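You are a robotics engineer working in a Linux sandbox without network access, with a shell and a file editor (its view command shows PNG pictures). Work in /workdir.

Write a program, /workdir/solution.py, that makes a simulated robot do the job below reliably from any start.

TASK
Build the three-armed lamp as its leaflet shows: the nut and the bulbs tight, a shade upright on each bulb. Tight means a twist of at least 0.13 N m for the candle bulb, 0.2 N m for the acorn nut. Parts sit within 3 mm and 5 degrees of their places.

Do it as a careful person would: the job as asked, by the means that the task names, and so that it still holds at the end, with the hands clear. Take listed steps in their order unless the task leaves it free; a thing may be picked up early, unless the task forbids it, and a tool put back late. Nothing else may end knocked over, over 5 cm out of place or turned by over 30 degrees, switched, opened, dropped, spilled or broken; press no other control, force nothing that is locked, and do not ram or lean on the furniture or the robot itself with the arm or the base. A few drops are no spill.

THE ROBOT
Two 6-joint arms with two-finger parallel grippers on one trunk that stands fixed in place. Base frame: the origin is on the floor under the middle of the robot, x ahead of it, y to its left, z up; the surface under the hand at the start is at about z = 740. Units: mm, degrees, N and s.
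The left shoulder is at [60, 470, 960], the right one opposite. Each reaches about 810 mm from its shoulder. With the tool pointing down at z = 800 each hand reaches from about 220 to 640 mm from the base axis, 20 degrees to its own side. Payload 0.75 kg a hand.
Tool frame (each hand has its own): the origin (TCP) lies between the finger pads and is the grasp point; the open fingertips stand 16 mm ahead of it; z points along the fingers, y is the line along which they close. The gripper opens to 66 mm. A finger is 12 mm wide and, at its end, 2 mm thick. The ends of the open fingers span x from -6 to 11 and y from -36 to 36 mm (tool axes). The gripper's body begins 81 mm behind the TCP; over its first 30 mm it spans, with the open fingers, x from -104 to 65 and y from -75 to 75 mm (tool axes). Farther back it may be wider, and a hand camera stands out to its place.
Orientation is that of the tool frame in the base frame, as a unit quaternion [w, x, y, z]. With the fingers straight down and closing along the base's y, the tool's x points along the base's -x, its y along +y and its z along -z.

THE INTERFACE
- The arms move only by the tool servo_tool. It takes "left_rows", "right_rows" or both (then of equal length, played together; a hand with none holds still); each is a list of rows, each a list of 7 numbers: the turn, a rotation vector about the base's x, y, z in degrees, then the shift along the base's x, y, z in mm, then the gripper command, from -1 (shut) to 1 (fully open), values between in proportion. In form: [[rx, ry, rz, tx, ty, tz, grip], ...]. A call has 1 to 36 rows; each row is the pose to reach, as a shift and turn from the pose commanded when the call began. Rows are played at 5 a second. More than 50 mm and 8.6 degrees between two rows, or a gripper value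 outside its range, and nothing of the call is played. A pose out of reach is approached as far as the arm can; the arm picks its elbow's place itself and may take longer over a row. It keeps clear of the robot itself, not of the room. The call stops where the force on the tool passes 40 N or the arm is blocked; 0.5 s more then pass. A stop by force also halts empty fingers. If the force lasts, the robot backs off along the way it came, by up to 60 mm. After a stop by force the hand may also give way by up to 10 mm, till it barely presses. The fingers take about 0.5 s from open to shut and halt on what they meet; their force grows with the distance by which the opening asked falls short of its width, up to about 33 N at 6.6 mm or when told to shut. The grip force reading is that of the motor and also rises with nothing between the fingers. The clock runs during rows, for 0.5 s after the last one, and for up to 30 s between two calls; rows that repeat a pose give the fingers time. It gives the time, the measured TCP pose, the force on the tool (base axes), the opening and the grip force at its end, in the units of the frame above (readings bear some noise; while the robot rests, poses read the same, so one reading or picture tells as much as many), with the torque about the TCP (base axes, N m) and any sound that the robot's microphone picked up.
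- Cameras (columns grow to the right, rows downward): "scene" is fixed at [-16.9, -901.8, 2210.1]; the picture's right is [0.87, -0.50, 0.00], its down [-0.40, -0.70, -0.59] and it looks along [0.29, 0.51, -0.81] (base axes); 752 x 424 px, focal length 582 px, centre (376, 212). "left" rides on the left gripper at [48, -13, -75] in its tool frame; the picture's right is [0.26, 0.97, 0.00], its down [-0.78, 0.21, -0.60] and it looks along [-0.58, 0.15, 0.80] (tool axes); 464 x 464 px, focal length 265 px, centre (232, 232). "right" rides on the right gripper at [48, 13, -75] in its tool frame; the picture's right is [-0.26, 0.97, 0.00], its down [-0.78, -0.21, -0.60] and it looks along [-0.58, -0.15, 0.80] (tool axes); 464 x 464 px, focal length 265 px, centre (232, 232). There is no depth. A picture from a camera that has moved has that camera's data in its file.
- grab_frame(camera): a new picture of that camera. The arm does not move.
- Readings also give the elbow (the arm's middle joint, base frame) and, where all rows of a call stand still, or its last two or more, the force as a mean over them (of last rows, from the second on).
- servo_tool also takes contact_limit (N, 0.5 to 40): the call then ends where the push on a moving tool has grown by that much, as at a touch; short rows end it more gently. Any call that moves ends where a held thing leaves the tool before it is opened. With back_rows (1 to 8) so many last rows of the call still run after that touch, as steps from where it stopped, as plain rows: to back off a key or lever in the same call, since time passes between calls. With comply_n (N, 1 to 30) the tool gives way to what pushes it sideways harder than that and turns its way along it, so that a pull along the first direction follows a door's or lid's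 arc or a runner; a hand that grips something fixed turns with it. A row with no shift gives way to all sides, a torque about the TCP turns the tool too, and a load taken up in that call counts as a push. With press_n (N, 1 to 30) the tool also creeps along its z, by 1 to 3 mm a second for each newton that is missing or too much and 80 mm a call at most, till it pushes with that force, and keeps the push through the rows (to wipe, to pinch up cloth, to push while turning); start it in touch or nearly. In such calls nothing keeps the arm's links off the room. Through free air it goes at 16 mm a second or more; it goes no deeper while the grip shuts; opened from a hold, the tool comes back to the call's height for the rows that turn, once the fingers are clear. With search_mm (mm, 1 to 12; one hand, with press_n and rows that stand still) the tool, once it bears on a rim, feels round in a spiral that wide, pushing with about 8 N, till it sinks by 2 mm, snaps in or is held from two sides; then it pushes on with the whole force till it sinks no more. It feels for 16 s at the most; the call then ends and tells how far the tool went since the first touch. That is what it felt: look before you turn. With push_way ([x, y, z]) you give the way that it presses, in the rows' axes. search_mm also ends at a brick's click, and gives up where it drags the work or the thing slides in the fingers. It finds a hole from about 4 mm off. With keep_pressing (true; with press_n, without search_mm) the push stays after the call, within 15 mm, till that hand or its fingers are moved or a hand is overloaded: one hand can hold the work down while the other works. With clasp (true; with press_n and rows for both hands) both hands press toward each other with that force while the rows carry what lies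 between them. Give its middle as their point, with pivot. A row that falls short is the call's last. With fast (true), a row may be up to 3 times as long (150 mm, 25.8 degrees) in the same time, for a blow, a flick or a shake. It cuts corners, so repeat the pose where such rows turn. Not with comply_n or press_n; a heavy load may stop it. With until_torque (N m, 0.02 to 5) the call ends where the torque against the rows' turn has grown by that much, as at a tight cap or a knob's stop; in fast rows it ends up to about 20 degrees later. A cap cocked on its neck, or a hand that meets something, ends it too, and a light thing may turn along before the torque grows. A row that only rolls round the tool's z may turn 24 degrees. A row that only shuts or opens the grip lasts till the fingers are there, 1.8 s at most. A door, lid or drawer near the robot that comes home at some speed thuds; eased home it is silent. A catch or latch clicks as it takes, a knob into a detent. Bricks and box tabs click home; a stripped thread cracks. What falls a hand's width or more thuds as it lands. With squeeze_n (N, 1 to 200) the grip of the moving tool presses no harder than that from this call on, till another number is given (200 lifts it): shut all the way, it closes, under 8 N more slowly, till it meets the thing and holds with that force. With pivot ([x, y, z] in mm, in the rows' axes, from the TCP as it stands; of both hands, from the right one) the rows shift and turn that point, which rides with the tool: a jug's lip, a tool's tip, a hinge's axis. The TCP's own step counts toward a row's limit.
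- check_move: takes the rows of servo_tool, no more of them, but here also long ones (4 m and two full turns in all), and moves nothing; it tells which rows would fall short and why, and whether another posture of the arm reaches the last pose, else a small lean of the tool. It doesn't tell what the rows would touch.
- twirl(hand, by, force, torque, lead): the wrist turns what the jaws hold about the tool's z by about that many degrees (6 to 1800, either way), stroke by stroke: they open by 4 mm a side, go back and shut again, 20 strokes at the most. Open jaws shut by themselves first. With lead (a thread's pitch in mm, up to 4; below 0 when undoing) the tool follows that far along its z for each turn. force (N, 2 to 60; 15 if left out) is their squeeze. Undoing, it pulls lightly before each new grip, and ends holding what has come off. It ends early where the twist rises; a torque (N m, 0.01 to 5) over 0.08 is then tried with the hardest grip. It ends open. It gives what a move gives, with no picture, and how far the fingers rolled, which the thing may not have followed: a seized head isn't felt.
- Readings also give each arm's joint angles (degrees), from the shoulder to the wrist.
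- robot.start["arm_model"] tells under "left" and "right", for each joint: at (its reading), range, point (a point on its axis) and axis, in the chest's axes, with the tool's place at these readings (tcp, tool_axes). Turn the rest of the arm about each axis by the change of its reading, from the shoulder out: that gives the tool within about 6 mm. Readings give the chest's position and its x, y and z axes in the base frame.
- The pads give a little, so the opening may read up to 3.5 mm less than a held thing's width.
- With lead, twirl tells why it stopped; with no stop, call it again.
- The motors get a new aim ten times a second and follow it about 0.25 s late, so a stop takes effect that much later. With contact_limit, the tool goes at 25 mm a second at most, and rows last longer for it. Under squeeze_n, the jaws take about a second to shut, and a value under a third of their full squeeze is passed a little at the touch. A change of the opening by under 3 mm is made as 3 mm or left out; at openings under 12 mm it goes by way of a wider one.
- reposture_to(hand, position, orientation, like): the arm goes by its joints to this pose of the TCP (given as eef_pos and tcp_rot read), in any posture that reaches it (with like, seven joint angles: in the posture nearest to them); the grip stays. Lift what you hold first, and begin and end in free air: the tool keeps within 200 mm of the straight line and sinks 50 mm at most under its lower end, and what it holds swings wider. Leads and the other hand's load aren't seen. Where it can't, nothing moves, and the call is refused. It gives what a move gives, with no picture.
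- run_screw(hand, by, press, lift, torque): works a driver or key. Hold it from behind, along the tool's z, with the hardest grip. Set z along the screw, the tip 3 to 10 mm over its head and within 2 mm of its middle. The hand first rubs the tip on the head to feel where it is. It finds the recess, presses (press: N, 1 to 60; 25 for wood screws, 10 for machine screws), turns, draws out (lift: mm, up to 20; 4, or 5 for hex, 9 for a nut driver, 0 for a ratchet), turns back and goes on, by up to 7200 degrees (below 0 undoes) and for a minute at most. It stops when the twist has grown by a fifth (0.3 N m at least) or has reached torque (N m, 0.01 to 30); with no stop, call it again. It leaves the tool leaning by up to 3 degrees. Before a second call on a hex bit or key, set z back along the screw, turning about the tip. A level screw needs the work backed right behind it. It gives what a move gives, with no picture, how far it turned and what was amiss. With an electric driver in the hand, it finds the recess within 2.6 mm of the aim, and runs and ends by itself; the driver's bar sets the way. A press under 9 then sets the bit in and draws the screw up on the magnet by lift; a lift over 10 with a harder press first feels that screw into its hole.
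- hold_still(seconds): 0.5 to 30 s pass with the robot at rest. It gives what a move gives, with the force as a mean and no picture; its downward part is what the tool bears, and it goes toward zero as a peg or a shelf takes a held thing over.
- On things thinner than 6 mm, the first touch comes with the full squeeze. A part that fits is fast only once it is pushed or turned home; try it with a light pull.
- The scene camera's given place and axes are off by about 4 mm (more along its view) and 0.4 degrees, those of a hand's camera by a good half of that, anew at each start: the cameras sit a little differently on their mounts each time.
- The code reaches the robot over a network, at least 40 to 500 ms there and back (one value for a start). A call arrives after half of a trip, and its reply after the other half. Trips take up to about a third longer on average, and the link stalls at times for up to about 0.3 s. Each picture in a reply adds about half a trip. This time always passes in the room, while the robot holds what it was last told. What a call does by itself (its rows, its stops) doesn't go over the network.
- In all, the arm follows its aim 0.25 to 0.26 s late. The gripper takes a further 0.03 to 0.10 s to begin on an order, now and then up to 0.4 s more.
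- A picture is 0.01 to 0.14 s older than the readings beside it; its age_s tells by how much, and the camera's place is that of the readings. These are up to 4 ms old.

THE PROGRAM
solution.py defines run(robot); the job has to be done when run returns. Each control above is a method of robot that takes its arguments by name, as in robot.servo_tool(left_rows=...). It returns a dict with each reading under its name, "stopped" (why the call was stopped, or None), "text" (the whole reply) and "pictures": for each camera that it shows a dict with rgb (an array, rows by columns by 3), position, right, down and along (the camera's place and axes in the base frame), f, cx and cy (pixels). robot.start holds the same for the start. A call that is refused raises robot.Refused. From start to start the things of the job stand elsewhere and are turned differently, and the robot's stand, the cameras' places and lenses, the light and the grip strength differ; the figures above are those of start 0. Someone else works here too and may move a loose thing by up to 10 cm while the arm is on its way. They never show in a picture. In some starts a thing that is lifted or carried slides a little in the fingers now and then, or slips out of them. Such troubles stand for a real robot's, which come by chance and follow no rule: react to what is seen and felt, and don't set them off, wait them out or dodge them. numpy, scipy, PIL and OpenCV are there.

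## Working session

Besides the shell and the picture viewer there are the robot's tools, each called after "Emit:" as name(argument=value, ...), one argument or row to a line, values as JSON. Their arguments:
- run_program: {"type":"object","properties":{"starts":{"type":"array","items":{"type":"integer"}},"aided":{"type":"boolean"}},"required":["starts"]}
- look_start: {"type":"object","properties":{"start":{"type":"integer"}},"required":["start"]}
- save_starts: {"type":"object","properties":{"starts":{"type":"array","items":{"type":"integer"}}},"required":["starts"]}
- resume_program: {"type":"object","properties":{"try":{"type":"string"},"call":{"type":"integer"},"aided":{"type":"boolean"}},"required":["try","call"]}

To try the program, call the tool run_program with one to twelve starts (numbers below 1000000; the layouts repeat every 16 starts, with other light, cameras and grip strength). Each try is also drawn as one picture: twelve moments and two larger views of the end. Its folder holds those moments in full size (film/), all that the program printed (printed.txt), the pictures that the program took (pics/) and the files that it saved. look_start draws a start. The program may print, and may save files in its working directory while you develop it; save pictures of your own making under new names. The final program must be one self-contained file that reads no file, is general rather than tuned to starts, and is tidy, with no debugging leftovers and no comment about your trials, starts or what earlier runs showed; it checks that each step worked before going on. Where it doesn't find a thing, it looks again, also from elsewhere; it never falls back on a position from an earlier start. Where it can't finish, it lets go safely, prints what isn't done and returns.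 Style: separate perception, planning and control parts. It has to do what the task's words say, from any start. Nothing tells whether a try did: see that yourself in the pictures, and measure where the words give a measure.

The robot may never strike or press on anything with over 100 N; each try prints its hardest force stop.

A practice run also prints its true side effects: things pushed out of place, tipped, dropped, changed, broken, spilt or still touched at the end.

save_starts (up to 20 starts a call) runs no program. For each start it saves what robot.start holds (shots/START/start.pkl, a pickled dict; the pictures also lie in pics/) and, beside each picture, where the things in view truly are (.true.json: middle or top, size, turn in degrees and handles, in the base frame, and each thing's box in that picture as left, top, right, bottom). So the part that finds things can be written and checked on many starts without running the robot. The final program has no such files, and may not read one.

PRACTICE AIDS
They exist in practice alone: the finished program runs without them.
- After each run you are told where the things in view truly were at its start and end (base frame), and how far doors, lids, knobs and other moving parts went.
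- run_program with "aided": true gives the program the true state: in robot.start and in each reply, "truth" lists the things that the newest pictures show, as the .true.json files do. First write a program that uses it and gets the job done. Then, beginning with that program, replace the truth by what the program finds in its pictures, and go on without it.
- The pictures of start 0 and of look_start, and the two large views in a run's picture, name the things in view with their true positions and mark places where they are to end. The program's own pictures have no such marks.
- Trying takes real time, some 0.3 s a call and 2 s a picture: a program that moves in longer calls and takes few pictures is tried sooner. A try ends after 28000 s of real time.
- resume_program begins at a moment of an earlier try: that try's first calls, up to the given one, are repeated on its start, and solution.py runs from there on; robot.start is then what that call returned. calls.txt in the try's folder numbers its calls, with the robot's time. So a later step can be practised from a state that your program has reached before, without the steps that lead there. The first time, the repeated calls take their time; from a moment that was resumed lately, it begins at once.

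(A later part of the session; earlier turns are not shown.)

```bash
cd /workdir; cut -c1-420 runs/020_start5/log.txt | sed 's/reg \[.*//; s/np.float64//g' | grep -v '^ *$' | grep -v 'call .* reposture' | head -80
```

```text
left [ 44.56  43.6   46.8   -0.28  88.87 160.  ] [ 44.56  30.63  58.    -0.28  80.64 160.  ]
[-0.09  1.59 -0.28  0.25  0.87 -0.58] [  1.41   1.67  -0.48  -0.85   0.86 -13.8 ]
bulb [453.18  85.08 884.62] [ 0. -0.  1.] [0.96 0.78]
[{'name': 'candle bulb', 'centre': [456.0, 85.0, 926.0], 'size': [35.0, 35.0, 90.0], 'yaw': 96.0, 'tilt': 0, 'foot_top_z': [881.0, 971.0]}, {'name': 'candle bulb', 'centre': [316.0, 305.0, 757.0], 'size': [35.0, 35.0, 90.0], 'yaw': -125.0, 'tilt': 103, 'foot_top_z': [725.0, 789.0]}, {'name': 'candle bulb', 'centre': [627.0, 161.0, 757.0], 'size': [35.0, 35.0, 90.0], 'yaw': -66.0, 'tilt': 103, 'foot_top_z': [725.0, 78
shut 0.39 [ 0.22  0.15 -0.2  -0.34  1.26 -0.31] width 35.3 32.0
checkpoint a call 447 clock 741.6
80 q6 80.22 tcp [452.8   84.86 932.4 ] F [-5.1  5.3  0.1] tw 0.14 w 32.0 bulb 17.0 [456.0, 86.0, 926.0] 0 sum -63.22  []
80 q6 0.3 tcp [452.89  83.97 931.39] F [ 6.6 -6.1  7.7] tw 0.09 w 32.0 bulb -63.0 [456.0, 85.0, 925.0] 0 sum -63.3  []
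80 q6 -79.79 tcp [452.49  84.07 930.79] F [ 3.9 -3.7  4.5] tw 0.1 w 32.0 bulb -143.0 [456.0, 85.0, 924.0] 0 sum -63.21  []
80 q6 -159.9 tcp [451.7   84.25 931.01] F [ 1.3 -2.5  1.6] tw 0.13 w 32.0 bulb 137.0 [456.0, 85.0, 924.0] 0 sum -63.1  []
back -0.05
checkpoint b0 call 461 clock 763.6
80 q6 80.32 tcp [451.59  83.98 931.89] F [-2.3  1.4 -2.1] tw 0.1 w 32.8 bulb 57.0 [455.0, 85.0, 924.0] 0 sum -23.32  []
80 q6 0.45 tcp [452.2   83.28 930.69] F [ 6.4 -7.2 -0.3] tw 0.11 w 32.8 bulb -23.0 [456.0, 84.0, 923.0] 0 sum -23.45  []
80 q6 -79.83 tcp [452.08  83.58 930.18] F [ 7.8 -9.7  0.2] tw 0.09 w 32.8 bulb -103.0 [456.0, 84.0, 923.0] 0 sum -23.17  []
80 q6 -159.61 tcp [450.59  85.49 930.2 ] F [-8.7  6.7 -7.3] tw 0.12 w 32.8 bulb 177.0 [454.0, 86.0, 923.0] 1 sum -23.39  []
back -0.05
checkpoint b1 call 473 clock 785.1
80 q6 81.41 tcp [451.19  84.77 926.22] F [-5.6  4.4  0.3] tw 0.1 w 31.2 bulb 98.0 [456.0, 86.0, 921.0] 0 sum 16.59  []
80 q6 1.11 tcp [452.1   84.17 926.2 ] F [ 0.8 -1.5  4.5] tw 0.11 w 31.2 bulb 18.0 [456.0, 84.0, 920.0] 0 sum 16.89  []
80 q6 -79.06 tcp [453.18  85.37 925.39] F [-2.4  1.5  1.1] tw 0.1 w 31.2 bulb -63.0 [456.0, 85.0, 920.0] 0 sum 16.06  []
80 q6 -159.19 tcp [452.97  84.68 924.9 ] F [-3.4  2.6 -0.8] tw 0.09 w 31.2 bulb -143.0 [455.0, 86.0, 919.0] 0 sum 16.19  []
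back -0.07
checkpoint b2 call 486 clock 806.9
80 q6 80.96 tcp [450.19  82.39 926.4 ] F [ 4.2 -4.6 -0.9] tw 0.05 w 32.4 bulb 138.0 [456.0, 85.0, 919.0] 0 sum 57.04  []
   call 489 servo_tool {'until_torque': 0.08} | stopped in row 5 (left hand): the torque grew by the amount asked; the commanded pose is now the measured one | left joints allow a turn about the tool's z of: [220.0, -120.0] / stopped in row 5 (left hand): the torque grew by the amount asked; the commanded pose is now the measured one
80 q6 52.4 tcp [450.29  83.19 925.9 ] F [-3.7  5.3  0.6] tw -0.25 w 32.4 bulb 110.0 [456.0, 84.0, 919.0] 0 sum 57.6 stopped in row 5 (left hand): the torque grew by the amount asked; the commanded pose is now the measured one []
checkpoint c call 490 clock 813.9
2 q6 51.7 tcp [450.27  83.2  925.91] F [-6.7  7.4 -0.8] tw 0.2 w 32.4 bulb 109.0 [456.0, 84.0, 919.0] 0 sum 57.3  []
2 q6 49.83 tcp [450.69  83.08 925.81] F [-3.9  2.3  0.2] tw 0.26 w 32.4 bulb 107.0 [457.0, 84.0, 918.0] 0 sum 57.17  []
2 q6 47.75 tcp [450.7   83.07 925.91] F [-2.8  2.   0.3] tw 0.26 w 32.4 bulb 105.0 [457.0, 84.0, 918.0] 0 sum 57.25  []
2 q6 45.82 tcp [450.7   83.07 925.91] F [-2.4  0.9  0.2] tw 0.29 w 32.4 bulb 103.0 [457.0, 84.0, 918.0] 0 sum 57.18  []
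2 q6 44.06 tcp [450.7   82.98 925.91] F [-0.5  0.7 -0.4] tw 0.27 w 32.4 bulb 101.0 [457.0, 84.0, 918.0] 0 sum 56.94  []
2 q6 41.92 tcp [450.8   82.97 925.9 ] F [-1.1  0.9 -0.8] tw 0.28 w 32.4 bulb 99.0 [457.0, 83.0, 918.0] 0 sum 57.08  []
2 q6 39.77 tcp [450.89  83.06 925.9 ] F [-2.1  1.1 -0.4] tw 0.29 w 32.4 bulb 97.0 [457.0, 83.0, 918.0] 0 sum 57.23  []
2 q6 38.11 tcp [450.9   83.06 925.9 ] F [ 0.   0.5 -0.1] tw 0.37 w 32.4 bulb 96.0 [457.0, 83.0, 918.0] 0 sum 57.89  []
2 q6 36.12 tcp [451.11  83.07 925.9 ] F [-2.7  1.9  0.3] tw 0.51 w 32.0 bulb 96.0 [457.0, 83.0, 918.0] 0 sum 59.88  []
2 q6 34.19 tcp [451.4   82.27 925.9 ] F [ 3.3 -3.7  0.8] tw 0.5 w 32.4 bulb 95.0 [457.0, 83.0, 918.0] 0 sum 60.81  []
2 q6 32.1 tcp [451.27  82.   925.79] F [ 2.4 -2.5  0. ] tw 0.53 w 32.0 bulb 95.0 [458.0, 82.0, 918.0] 0 sum 62.9  []
2 q6 30.16 tcp [451.3   81.87 925.5 ] F [ 6.9 -7.2  3.6] tw 0.62 w 32.0 bulb 95.0 [458.0, 82.0, 918.0] 0 sum 64.84  []
2 q6 28.44 tcp [450.29  82.47 926.01] F [-2.4  0.4  0.9] tw 0.71 w 32.0 bulb 95.0 [457.0, 83.0, 918.0] 0 sum 66.56  []
2 q6 26.25 tcp [450.71  82.26 925.92] F [ 1.1 -3.8 -0.3] tw 0.75 w 32.0 bulb 95.0 [458.0, 82.0, 918.0] 0 sum 68.75  []
2 q6 24.62 tcp [450.79  82.26 925.71] F [ 1.1 -2.5  0.8] tw 0.79 w 32.4 bulb 94.0 [458.0, 82.0, 918.0] 0 sum 69.38  []
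2 q6 22.62 tcp [451.29  82.07 925.72] F [ 4.5 -6.   1.1] tw 0.79 w 32.4 bulb 94.0 [458.0, 82.0, 918.0] 0 sum 71.38  []
2 q6 20.37 tcp [451.6   82.74 926.22] F [-4.9  3.2  0. ] tw 0.72 w 32.4 bulb 95.0 [457.0, 83.0, 918.0] 1 sum 74.63  []
2 q6 18.32 tcp [452.2   82.45 925.63] F [ 6.1 -5.8  0.2] tw 0.62 w 32.4 bulb 95.0 [457.0, 83.0, 918.0] 0 sum 76.68  []
2 q6 16.21 tcp [452.28  82.77 926.01] F [-3.6  3.4 -0.1] tw 0.54 w 32.4 bulb 95.0 [457.0, 84.0, 918.0] 1 sum 78.79  []
2 q6 14.3 tcp [452.79  82.66 925.91] F [ 4.4 -4.4  0. ] tw 0.55 w 32.4 bulb 95.0 [457.0, 84.0, 918.0] 0 sum 80.7  []
2 q6 11.81 tcp [453.58  82.65 925.53] F [ 8.  -7.8  4.9] tw 0.51 w 32.0 bulb 96.0 [457.0, 84.0, 918.0] 0 sum 84.19  []
2 q6 9.68 tcp [453.17  83.07 925.72] F [ 1.7 -1.4  0.3] tw 0.34 w 32.0 bulb 96.0 [457.0, 84.0, 918.0] 0 sum 86.32  []
```

```bash
cd /workdir && ls -la && wc -l src/* dev/* && cat build.sh && cat src/a_geometry.py src/b_shapes.py src/c_parts.py
```

```text
total 312
drwxr-xr-x  9 agent agent   4096 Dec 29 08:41 .
drwxr-xr-x 22 root  root    4096 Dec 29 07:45 ..
-rwxr-xr-x  1 agent agent    168 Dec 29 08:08 build.sh
drwxr-xr-x  2 agent agent   4096 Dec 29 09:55 dev
-rw-r--r--  1 agent agent    559 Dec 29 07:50 e1.py
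-rw-r--r--  1 agent agent   4391 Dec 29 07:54 e2.py
-rw-r--r--  1 agent agent   2126 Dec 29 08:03 fitk.py
-rw-r--r--  1 agent agent   1271 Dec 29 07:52 kin.py
-rw-r--r--  1 agent agent 101372 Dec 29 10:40 lib.py
-rw-r--r--  1 agent agent    608 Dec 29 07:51 m.py
-rw-r--r--  1 agent agent    710 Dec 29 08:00 ml.py
-rwxr-xr-x  1 agent agent    272 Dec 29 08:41 par.sh
drwxr-xr-x  2 agent agent   4096 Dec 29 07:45 pics
drwxr-xr-x 34 agent agent   4096 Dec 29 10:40 runs
-rw-r--r--  1 agent agent   5095 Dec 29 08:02 sfm.py
drwxr-xr-x 18 agent agent   4096 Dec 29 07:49 shots
-rw-r--r--  1 agent agent 109886 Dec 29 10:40 solution.py
drwxr-xr-x  2 agent agent   4096 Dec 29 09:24 src
drwxr-xr-x  3 agent agent   4096 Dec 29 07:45 start0
-rw-r--r--  1 agent agent   1589 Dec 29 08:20 t.py
-rw-r--r--  1 agent agent    789 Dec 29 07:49 tt.py
-rw-r--r--  1 agent agent    272 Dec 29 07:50 u.py
drwxr-xr-x  2 agent agent   4096 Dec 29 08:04 v
-rw-r--r--  1 agent agent   2157 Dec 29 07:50 xlib.py
-rw-r--r--  1 agent agent    615 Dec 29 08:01 z.py
   196 src/a_geometry.py
   248 src/b_shapes.py
    72 src/c_parts.py
   258 src/d_pictures.py
   132 src/e_fitting.py
   221 src/f_finding.py
   163 src/h_clearance.py
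   214 src/i_grasps.py
   100 src/j_site.py
   214 src/m_control.py
   195 src/p_cell.py
     7 dev/an3.py
    27 dev/arm.pkl
    10 dev/cal4.py
    10 dev/cal6.py
     2 dev/ck.py
    15 dev/cs.py
    18 dev/det.py
    91 dev/dv.py
    40 dev/e3.py
    21 dev/e4.py
     7 dev/fitk2.py
    31 dev/fitk3.py
     7 dev/fix1.py
    17 dev/fix2.py
    15 dev/grip1.py
     6 dev/grip2.py
    78 dev/h.py
    19 dev/models0.py
    24 dev/p1.py
    13 dev/site.py
    37 dev/survey_opt.py
    17 dev/t1.py
    18 dev/t2.py
    21 dev/t3.py
    32 dev/tl.py
  2596 total
#!/bin/bash
# build.sh [extra dev file]  -> solution.py ; lib.py always holds the sources alone
cd /workdir; cat src/[a-z]_*.py > lib.py; cat lib.py "$@" > solution.py
"""Builds the three-armed lamp: arms, cover, nut, sleeves, bulbs and shades, in the leaflet's order.

The file runs from geometry and part models over perception, planning and control to the job.
Lengths are in mm, angles in degrees; a pose is a 4 x 4 matrix in the base frame.
"""
import functools
import itertools

import cv2
import numpy as np
from scipy import ndimage
from scipy.sparse.csgraph import dijkstra
from scipy.spatial import ConvexHull
from scipy.spatial.transform import Rotation

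# ======================================================================================
# Geometry
# ======================================================================================

X, Y, Z = np.eye(3)
TABLE_Z = 740.0
HANDS = ("left", "right")


def norm(v):
    return np.linalg.norm(v, axis=-1)


def unit(v):
    v = np.asarray(v, float)
    return v / np.maximum(norm(v), 1e-9)[..., None]


def dot(a, b):
    return np.sum(a * b, axis=-1)


def angle_between(a, b):
    return np.degrees(np.arccos(np.clip(dot(unit(a), unit(b)), -1, 1)))


def turn(vector):
    """Rotation matrices from rotation vectors."""
    vector = np.array(vector, float)
    matrices = Rotation.from_rotvec(vector.reshape(-1, 3), degrees=True).as_matrix()
    return matrices.reshape(vector.shape + (3,))


def turn_vector(R):
    vectors = Rotation.from_matrix(np.reshape(R, (-1, 3, 3))).as_rotvec(degrees=True)
    return vectors.reshape(np.shape(R)[:-1])


def about(axis, angles):
    """Rotations by these angles about one unit axis."""
    a = np.radians(angles)[..., None, None]
    cross = np.cross(np.eye(3), axis)
    return np.eye(3) + np.sin(a) * cross + (1 - np.cos(a)) * (cross @ cross)


def turn_onto(a, b):
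    """The shortest rotation that takes direction a to direction b."""
    axis = np.cross(a, b)
    if norm(axis) < 1e-9:
        axis = np.cross(a, X if abs(unit(a)[0]) < 0.9 else Y)
    return turn(unit(axis) * angle_between(a, b))


def pose(position=(0, 0, 0), R=np.eye(3)):
    position, R = np.asarray(position, float), np.asarray(R, float)
    T = np.zeros(np.broadcast_shapes(position.shape[:-1], R.shape[:-2]) + (4, 4))
    T[..., :3, :3], T[..., :3, 3], T[..., 3, 3] = R, position, 1
    return T


def pos(T):
    return T[..., :3, 3]


def rot(T):
    return T[..., :3, :3]


def axis_z(T):
    return T[..., :3, 2]


def inverse(T):
    back = np.swapaxes(rot(T), -1, -2)
    return pose(-(back @ pos(T)[..., None])[..., 0], back)


def apply(T, points):
    """Points (n x 3) moved by one pose, or by each pose of a stack."""
    return points @ np.swapaxes(rot(T), -1, -2) + pos(T)[..., None, :]


def shifted(T, shift):
    return pose(pos(T) + shift, rot(T))


def nudged(T, step):
    """T turned about its own origin by step[:3] and shifted by step[3:], in the outer axes."""
    return pose(pos(T) + step[..., 3:], turn(step[..., :3]) @ rot(T))


def difference(A, B):
    """The step that nudges B onto A."""
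    return np.concatenate([turn_vector(rot(A) @ np.swapaxes(rot(B), -1, -2)), pos(A) - pos(B)], -1)


def frame(z, y):
    """Rotations with the given z axis, and a y axis as near to the given one as may be."""
    z = unit(z)
    x = unit(np.cross(y, z))
    return np.stack([x, np.cross(z, x), np.broadcast_to(z, x.shape)], -1)


def heading(angles, rise=0.0):
    a, e = np.broadcast_arrays(np.radians(angles), np.radians(rise))
    return np.stack([np.cos(a) * np.cos(e), np.sin(a) * np.cos(e), np.sin(e)], -1)


def azimuth(v):
    return np.degrees(np.arctan2(v[..., 1], v[..., 0]))


def wrap(angles):
    return (angles + 180) % 360 - 180


def motion_jacobian(levers):
    """How points at these levers from a body's origin move with the body's step."""
    J = np.zeros((len(levers), 3, 6))
    J[:, :, :3] = np.radians(np.cross(np.eye(3)[None], levers[:, None]).transpose(0, 2, 1))
    J[:, :, 3:] = np.eye(3)
    return J


# ======================================================================================
# Kinematics
# ======================================================================================

class Kinematics:
    """One arm: its joints' geometry, and the zero offsets that part true from read angles."""

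    LIMITS = np.array([[-175, 175], [-104, 70], [2, 178], [-175, 175], [10, 126], [-175, 175.0]])
    UPPER = np.array([59.6, 0, 300.0])
    FORE = 300.0
    HAND = 199.7

    def __init__(self, hand):
        side = 1 if hand == "left" else -1
        self.shoulder = np.array([60.0, 470.0 * side, 960.0])
        self.signs = np.array([-side, 1, 1, -side, 1, -side], float)
        self.offsets = np.zeros(6)

    def links(self, joints, true=True):
        """Elbow, wrist and tool pose for joint readings."""
        a = (joints + self.offsets * true) * self.signs
        base = about(Z, a[..., 0])
        elbow = self.shoulder + base @ about(Y, a[..., 1]) @ self.UPPER
        fore = base @ about(Y, a[..., 1] + a[..., 2])
        wrist = elbow + fore[..., 2] * self.FORE
        R = fore @ about(Z, a[..., 3]) @ about(Y, a[..., 4]) @ about(Z, a[..., 5])
        return elbow, wrist, pose(wrist + R[..., 2] * self.HAND, R)

    def tool(self, joints, true=True):
        return self.links(joints, true)[2]

    def jacobian(self, joints, seat=np.eye(4), true=True):
        """How a frame that rides on the tool moves with the joints."""
        return difference(self.tool(joints + np.eye(6) / 100, true) @ seat, self.tool(joints, true) @ seat).T * 100

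    def solve(self, T, true=True):
        """Joint readings for tool poses, with the wrist bent forward; NaN out of reach."""
        w = pos(T) - axis_z(T) * self.HAND - self.shoulder
        upper = norm(self.UPPER)
        crank = np.arctan2(self.UPPER[0], self.UPPER[2])
        cosine = (dot(w, w) - upper ** 2 - self.FORE ** 2) / (2 * upper * self.FORE)
        bend = np.arccos(np.clip(cosine, -1, 1))
        lean = np.arctan2(norm(w[..., :2]), w[..., 2])
        lean = lean - np.arctan2(self.FORE * np.sin(bend), upper + self.FORE * np.cos(bend))
        arm = np.stack([azimuth(w), np.degrees(lean - crank), np.degrees(bend + crank)], -1)
        fore = about(Z, arm[..., 0]) @ about(Y, arm[..., 1] + arm[..., 2])
        M = np.swapaxes(fore, -1, -2) @ rot(T)
        wrist = np.degrees(np.stack([np.arctan2(M[..., 1, 2], M[..., 0, 2]),
                                     np.arccos(np.clip(M[..., 2, 2], -1, 1)),
                                     np.arctan2(M[..., 2, 1], -M[..., 2, 0])], -1))
        joints = wrap(np.concatenate([arm, wrist], -1) * self.signs - self.offsets * true)
        return np.where(np.abs(cosine)[..., None] > 1, np.nan, joints)

    def room(self, joints):
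        """Degrees left to the nearest joint end or to a stretched elbow; negative beyond."""
        left = np.minimum(joints - self.LIMITS[:, 0], self.LIMITS[:, 1] - joints).min(-1)
        return np.nan_to_num(np.minimum(left, (joints[..., 2] - 20) / 2), nan=-99)


# ======================================================================================
# Shapes: distances for clearance and sight lines, edges for matching with pictures
# ======================================================================================

BRASS, DARK, WHITE, RED, WOOD, CLOTH = COLOURS = range(6)


def polyline_distance(points, line):
    best = np.full(points.shape[:-1], np.inf)
    for a, b in zip(line[:-1], line[1:]):
        along = np.clip(dot(points - a, b - a) / max(dot(b - a, b - a), 1e-9), 0, 1)
        best = np.minimum(best, norm(points - a - along[..., None] * (b - a)))
    return best


def spread(a, b, gap):
    """Evenly spaced points inside the segment from a to b."""
    count = max(1, round(float(norm(b - a)) / gap))
    return a + np.outer((np.arange(count) + 0.5) / count, b - a)


class Field:
    """A function of the plane, tabulated round an outline and continued outward like a distance."""

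    def __init__(self, outline, function):
        self.low, self.high = outline.min(0) - 20, outline.max(0) + 20
        self.cell = max(0.25, (self.high - self.low).max() / 500)
        axes = [np.arange(a, b + 2 * self.cell, self.cell) for a, b in zip(self.low, self.high)]
        self.values = function(np.stack(np.meshgrid(*axes, indexing="ij"), -1)).astype(np.float32)

    def __call__(self, u, v):
        cu, cv = np.clip(u, self.low[0], self.high[0]), np.clip(v, self.low[1], self.high[1])
        i = ((cu - self.low[0]) / self.cell + 0.5).astype(np.intp)
        j = ((cv - self.low[1]) / self.cell + 0.5).astype(np.intp)
        return np.hypot(self.values[i, j], np.hypot(u - cu, v - cv)) * np.sign(self.values[i, j])


class Turned:
    """A profile of (radius, height) corners, anticlockwise, swept round a z axis.

    With `square` it is swept round a rectangle whose half sides exceed the radius by that pair.
    """

    def __init__(self, material, profile, place=pose(), square=None):
        self.material, self.place, self.square = material, place, square
        self.profile = np.array(profile, float)
        self.field = None
        sides = np.diff(self.profile, axis=0)
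        self.normals = unit(np.stack([sides[:, 1], -sides[:, 0]], -1))

    def _signed_distance(self, points):
        mirrored = np.stack([np.abs(points[..., 0]), points[..., 1]], -1)
        inside = np.zeros(points.shape[:-1], bool)
        for a, b in zip(self.profile, np.roll(self.profile, -1, 0)):
            if a[1] != b[1]:
                crossing = a[0] + (mirrored[..., 1] - a[1]) * (b[0] - a[0]) / (b[1] - a[1])
                inside ^= ((a[1] > mirrored[..., 1]) != (b[1] > mirrored[..., 1])) & (mirrored[..., 0] < crossing)
        return np.maximum(polyline_distance(mirrored, self.profile), 1e-3) * np.where(inside, -1, 1)

    def distance(self, points):
        if self.field is None:
            self.field = Field(self.profile, self._signed_distance)
        p = (points - pos(self.place)) @ rot(self.place)
        if self.square is None:
            return self.field(np.hypot(p[..., 0], p[..., 1]), p[..., 2])
        u, v = np.abs(p[..., 0]) - self.square[0], np.abs(p[..., 1]) - self.square[1]
        return self.field(np.maximum(np.maximum(u, v), 0), p[..., 2])

    def _circle(self, radius, height, gap):
        """Points round the axis, with the level outward direction at each."""
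        if self.square is None:
            out = heading(np.linspace(0, 360, max(8, int(6.3 * radius / gap)), endpoint=False))
            return out * radius + Z * height, out
        half = np.array([radius + self.square[0], radius + self.square[1], 0])
        sides = [(spread((o + np.cross(Z, o)) * half, (o - np.cross(Z, o)) * half, gap), o) for o in (X, Y, -X, -Y)]
        return (np.vstack([p for p, _ in sides]) + Z * height,
                np.vstack([np.tile(o, (len(p), 1)) for p, o in sides]))

    def surface(self, gap):
        """Points on the surface, and its normals there."""
        points, normals = [], []
        for a, b, n in zip(self.profile[:-1], self.profile[1:], self.normals):
            for radius, height in spread(a, b, gap):
                circle, out = self._circle(radius, height, gap)
                points.append(circle)
                normals.append(out * n[0] + Z * n[1])
        return apply(self.place, np.vstack(points)), np.vstack(normals) @ rot(self.place).T

    def edges(self, eye, gap):
        """Rows of point, tangent and the normals of the two faces, for the edges seen from the eye."""
        eye = (eye - pos(self.place)) @ rot(self.place)
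        rows = [np.zeros((0, 4, 3))]
        closed = np.allclose(self.profile[0], self.profile[-1])
        for k in range(0 if closed else 1, len(self.profile) - 1):
            before, after = self.normals[k - 1], self.normals[k]
            circle, out = self._circle(*self.profile[k], gap)
            n1, n2 = out * before[0] + Z * before[1], out * after[0] + Z * after[1]
            shown = (dot(before, after) < 0.85) | (dot(eye - circle, n1) * dot(eye - circle, n2) < 0)
            rows.append(np.stack([circle, np.cross(Z, out), n1, n2], 1)[shown])
        for a, b, n in zip(self.profile[:-1], self.profile[1:], self.normals):
            if n[0] > 0.05:
                rows += self._lengthwise_edges(a, b, n, eye, gap)
        rows = np.vstack(rows) @ rot(self.place).T
        rows[:, 0] += pos(self.place)
        return rows

    def _lengthwise_edges(self, a, b, n, eye, gap):
        if self.square is None:
            cosine = (dot(a, n) - eye[2] * n[1]) / max(norm(eye[:2]) * n[0], 1e-9)
            if abs(cosine) >= 0.98:
                return []
            outs = heading(azimuth(eye) + np.degrees(np.arccos(cosine)) * np.array([1, -1]))
            lines = [(o * a[0], o * b[0], o, o) for o in outs]
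        else:
            extra = np.array([*self.square, 0])
            lines = [((o + t) * (a[0] + extra), (o + t) * (b[0] + extra), o, t) for o in (X, -X) for t in (Y, -Y)]
        rows = []
        for start, end, o1, o2 in lines:
            start, end = start + Z * a[1], end + Z * b[1]
            rest = [unit(end - start), o1 * n[0] + Z * n[1], o2 * n[0] + Z * n[1]]
            rows.append(np.array([[point, *rest] for point in spread(start, end, gap)]))
        return rows


class Tube:
    """A round tube along a line of (x, z) points."""

    def __init__(self, material, line, radius):
        self.material, self.line, self.radius = material, np.array(line, float), radius
        self.field = None

    def distance(self, points):
        if self.field is None:
            self.field = Field(self.line, lambda p: np.maximum(polyline_distance(p, self.line), 1e-3))
        return np.hypot(self.field(points[..., 0], points[..., 2]), points[..., 1]) - self.radius

    def _core(self, gap):
        line = np.insert(self.line, 1, 0, axis=1)
        pieces = [(spread(a, b, gap), unit(b - a)) for a, b in zip(line[:-1], line[1:])]
        return np.vstack([p for p, _ in pieces]), np.vstack([np.tile(t, (len(p), 1)) for p, t in pieces])

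    def surface(self, gap):
        core, along = self._core(gap)
        normals = np.vstack([np.cross(along, Y) * c + Y * s for c, s, _ in heading(np.arange(0, 360, 60))])
        core = np.vstack([np.tile(core, (6, 1)), np.insert(self.line[[0, -1]], 1, 0, axis=1)])
        normals = np.vstack([normals, -along[0], along[-1]])
        return core + normals * self.radius, normals

    def edges(self, eye, gap):
        core, along = self._core(gap)
        side = unit(np.cross(along, eye - core))
        return np.vstack([np.stack([core + s * self.radius, along, s, s], 1) for s in (side, -side)])


class Hull:
    """The convex hull of some corners."""

    def __init__(self, material, corners):
        self.material, self.hull = material, ConvexHull(np.array(corners, float))
        self.planes = np.unique(self.hull.equations.round(6), axis=0)

    def distance(self, points):
        return (points @ self.planes[:, :3].T + self.planes[:, 3]).max(-1)

    def surface(self, gap):
        points, normals = [], []
        for corners, plane in zip(self.hull.points[self.hull.simplices], self.hull.equations):
            n = int(norm(corners - np.roll(corners, 1, 0)).max() / gap) + 1
            points.append(np.array([(i, j, n - i - j) for i in range(n + 1) for j in range(n + 1 - i)]) @ corners / n)
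            normals.append(np.tile(plane[:3], (len(points[-1]), 1)))
        return np.vstack(points), np.vstack(normals)


def box(material, xs, ys, zs):
    return Hull(material, list(itertools.product(xs, ys, zs)))


def thinned(points, gap):
    """Indices of points, taken farthest first, such that no point is farther than `gap` from them."""
    chosen, distances = [], norm(points - points.mean(0)) + 1e3
    while distances.max() > gap:
        chosen.append(distances.argmax())
        distances = np.minimum(distances, norm(points - points[chosen[-1]]))
    return np.array(chosen)


def block(material, low, high, place=pose()):
    low, high = np.array(low, float), np.array(high, float)
    half = (high - low) / 2
    r = min(half[:2])
    profile = [(0, -half[2]), (r, -half[2]), (r, half[2]), (0, half[2])]
    return Turned(material, profile, place @ pose((low + high) / 2), square=(half[0] - r, half[1] - r))


def ring(material, radius, height, thickness):
    return Turned(material, heading(np.arange(0, 361, 30))[:, :2] * thickness + [radius, height])


class Shape:
    """A rigid thing made of pieces. `round_` says that a turn about its z axis changes nothing."""

    def __init__(self, name, pieces, round_=False, gap=7.0):
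        self.name, self.pieces, self.round = name, pieces, round_
        samples = [piece.surface(gap / 2) for piece in pieces]
        self.points = np.vstack([p for p, _ in samples])
        self.normals = np.vstack([n for _, n in samples])
        self.materials = np.concatenate([np.full(len(p), piece.material) for (p, _), piece in zip(samples, pieces)])
        self.middle = (self.points.min(0) + self.points.max(0)) / 2
        self.radius = norm(self.points - self.middle).max() + 2
        outer = np.nonzero(self.distance(self.points + self.normals) > 0)[0]
        kept = outer[thinned(self.points[outer], gap)]
        self.points, self.normals, self.materials = self.points[kept], self.normals[kept], self.materials[kept]

    def distance(self, points):
        return np.minimum.reduce([piece.distance(points) for piece in self.pieces])

    def edges(self, eye, gap):
        """Points, tangents, outward directions, whether each lies on an outline, and materials."""
        parts = [piece.edges(eye, gap) for piece in self.pieces]
        materials = np.concatenate([np.full(len(rows), piece.material) for rows, piece in zip(parts, self.pieces)])
        point, tangent, n1, n2 = np.vstack(parts).transpose(1, 0, 2)
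        sight = unit(eye - point)
        facing = np.stack([dot(sight, n1), dot(sight, n2)])
        shown = facing.max(0) > -0.12
        outline = facing.min(0) < 0.08
        return point[shown], tangent[shown], unit(n1 + n2)[shown], outline[shown], materials[shown]


class Thing:
    """A shape at a pose."""

    def __init__(self, shape, T):
        self.shape, self.T = shape, T

    @property
    def middle(self):
        return apply(self.T, self.shape.middle[None])[0]

    def distance(self, points, within):
        """Distances of points from the thing, cut off at `within`."""
        result = np.full(points.shape[:-1], float(within))
        offset = points - self.middle
        near = np.einsum("...i,...i", offset, offset) < (self.shape.radius + within) ** 2
        if near.any():
            result[near] = np.minimum(within, self.shape.distance((points[near] - pos(self.T)) @ rot(self.T)))
        return result


# ======================================================================================
# The lamp's parts, the fixtures on the table, and the robot's own shape
# ======================================================================================

SOCKETS = pose(R=about(Z, [0, 120, 240])) @ pose([20, 0, 94.7])
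HOLDER = pose([90, 0, 8.1])

COLUMN = Shape("column", [
    Turned(BRASS, [(0, 0), (69.5, 0), (69.5, 6.7), (45.8, 12), (24.9, 17.5), (19, 22), (11.15, 34.2), (16.1, 46.5),
                   (15.6, 50.4), (11, 58.9), (30.9, 67.8), (30.9, 70.75), (10.95, 70.75), (10.95, 94.7), (3.9, 94.7),
                   (3.9, 132), (0, 132)]),
    *(Turned(BRASS, [(0, -24), (9.04, -24), (9.04, 0), (6.26, 0), (5.3, -2), (5.3, -22), (0, -22)], socket, (0, 0))
      for socket in SOCKETS)])

ARM = Shape("arm", [
    Turned(BRASS, [(0, -20.4), (4.3, -20.4), (5.05, -19.5), (5.05, 0), (0, 0)], square=(0, 0)),
    block(BRASS, [-6.55, -6.56, 0], [15.5, 6.56, 13.7]),
    Tube(BRASS, [(15.5, 6.9), (28.2, 6.9), (35.4, 2.2), (43.2, -18.8), (51.8, -26.5), (81.2, -26.7), (90.2, -16.5),
                 (90, 1.7)], 4.23),
    Turned(BRASS, [(0, -6.4), (5, -6.4), (23, -2.5), (23, 0), (0, 0)], HOLDER),
    Turned(DARK, [(0, 0), (10.34, 0), (10.34, 48), (7.2, 48), (7.2, 30), (0, 30)], HOLDER)], gap=5.0)

COVER = Shape("cover", [
    Turned(BRASS, [(4.46, 0), (25.8, 0), (25.8, 9.1), (17.5, 12.5), (6.2, 15.9), (4.46, 15.9), (4.46, 0)])], True, 5.0)

NUT = Shape("nut", [
    Turned(BRASS, [(0, 14), (4.33, 14), (4.33, 0), (10.6, 0), (12.3, 4), (12.2, 17.9), (8.4, 27), (1.75, 35.85),
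                   (0, 35.85)])], True, 4.0)

SLEEVE = Shape("sleeve", [Turned(WHITE, [(10.73, 0), (14, 0), (14, 47.8), (10.73, 47.8), (10.73, 0)])], True, 5.0)

BULB = Shape("bulb", [
    Turned(WHITE, [(0, 0), (3.6, 0), (6.7, 3), (6.7, 16.7), (10.9, 22), (15.6, 31), (17.67, 42), (16.66, 53),
                   (12.7, 68), (6.5, 82), (2.8, 87.7), (0, 89)])], True, 5.0)

SHADE = Shape("shade", [
    Turned(RED, [(48, 2.5), (50, 2.5), (27.9, 72.5), (25.9, 72.5)]), ring(WOOD, 50.2, 1.6, 1.6), ring(WOOD, 26.6, 73.6, 1.6),
    ring(BRASS, 11.9, 59.4, 1.1), ring(BRASS, 19.1, 30, 1.1)], True, 8.0)
SPOKE = np.array([[13, 0, 60.5], [25.5, 0, 72.5]])

HOLDER_ON_PAN = Shape("holder", [Turned(piece.material, piece.profile) for piece in ARM.pieces[3:]], True, 5.0)

ARM_RACK = Shape("arm rack", [
    block(WOOD, [-72, -99.6, 0], [71.5, 99.6, 15]), block(WOOD, [-61.8, -99.6, 15], [-34.2, 99.6, 29.4]),
    *(Turned(WOOD, [(0, 29.4), (14.1, 29.4), (14.1, 53.6), (5.5, 53.6), (5.5, 32), (0, 32)], pose([-48, y, 0]), (0, 0))
      for y in (-66, 0, 66))], gap=12.0)

BULB_RACK = Shape("bulb rack", [block(WOOD, [-94.7, -30, 0], [94.7, 30, 21.5])], gap=10.0)

SLEEVE_BOARD = Shape("sleeve board", [
    block(WOOD, [-84.5, -25, 0], [84.5, 25, 11]),
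    *(Turned(WOOD, [(0, 11), (8.1, 11), (8.1, 25.6), (0, 25.6)], pose([x, 0, 0])) for x in (-58, 0, 58))], gap=10.0)

LEAFLET = Shape("leaflet", [
    block(WHITE, [0, -209.5, 0], [3, 209.5, 297], pose([0, 0, 3.6], about(Y, 30))),
    block(WHITE, [0, -209.5, 0], [220, 209.5, 3])], gap=25.0)

FINGER_CORNERS = np.array([(x, y, z) for z, xs, ys in [(16, (-2.5, 8.5), (0, 2.5)), (-47, (-22, 29), (0, 17)),
                                                      (-68, (-20, 25), (0, 22))] for x in xs for y in ys], float)
FINGERS = [Shape("finger", [Hull(DARK, FINGER_CORNERS * [1, side, 1])], gap=7.0) for side in (1, -1)]
PALM = Shape("palm", [
    box(DARK, (-22, 26), (-75, 75), (-68, -128)), box(DARK, (-32, 26), (-28, 28), (-128, -200)),
    box(DARK, (-110, -60), (-22, 22), (-92, -140)), box(DARK, (-70, -22), (-14, 14), (-110, -152)),
    box(DARK, (26, 66), (-27, 27), (-73, -108))], gap=13.0)
LINK = Shape("link", [Tube(DARK, [(0, 0), (0, 300)], 36)], gap=30.0)
TRUNK = Shape("trunk", [box(DARK, (-200, 180), (-620, 620), (500, 832))], gap=200.0)


def fingers(tool, opening):
    return [Thing(shape, tool @ pose(Y * side * opening / 2)) for shape, side in zip(FINGERS, (1, -1))]
```

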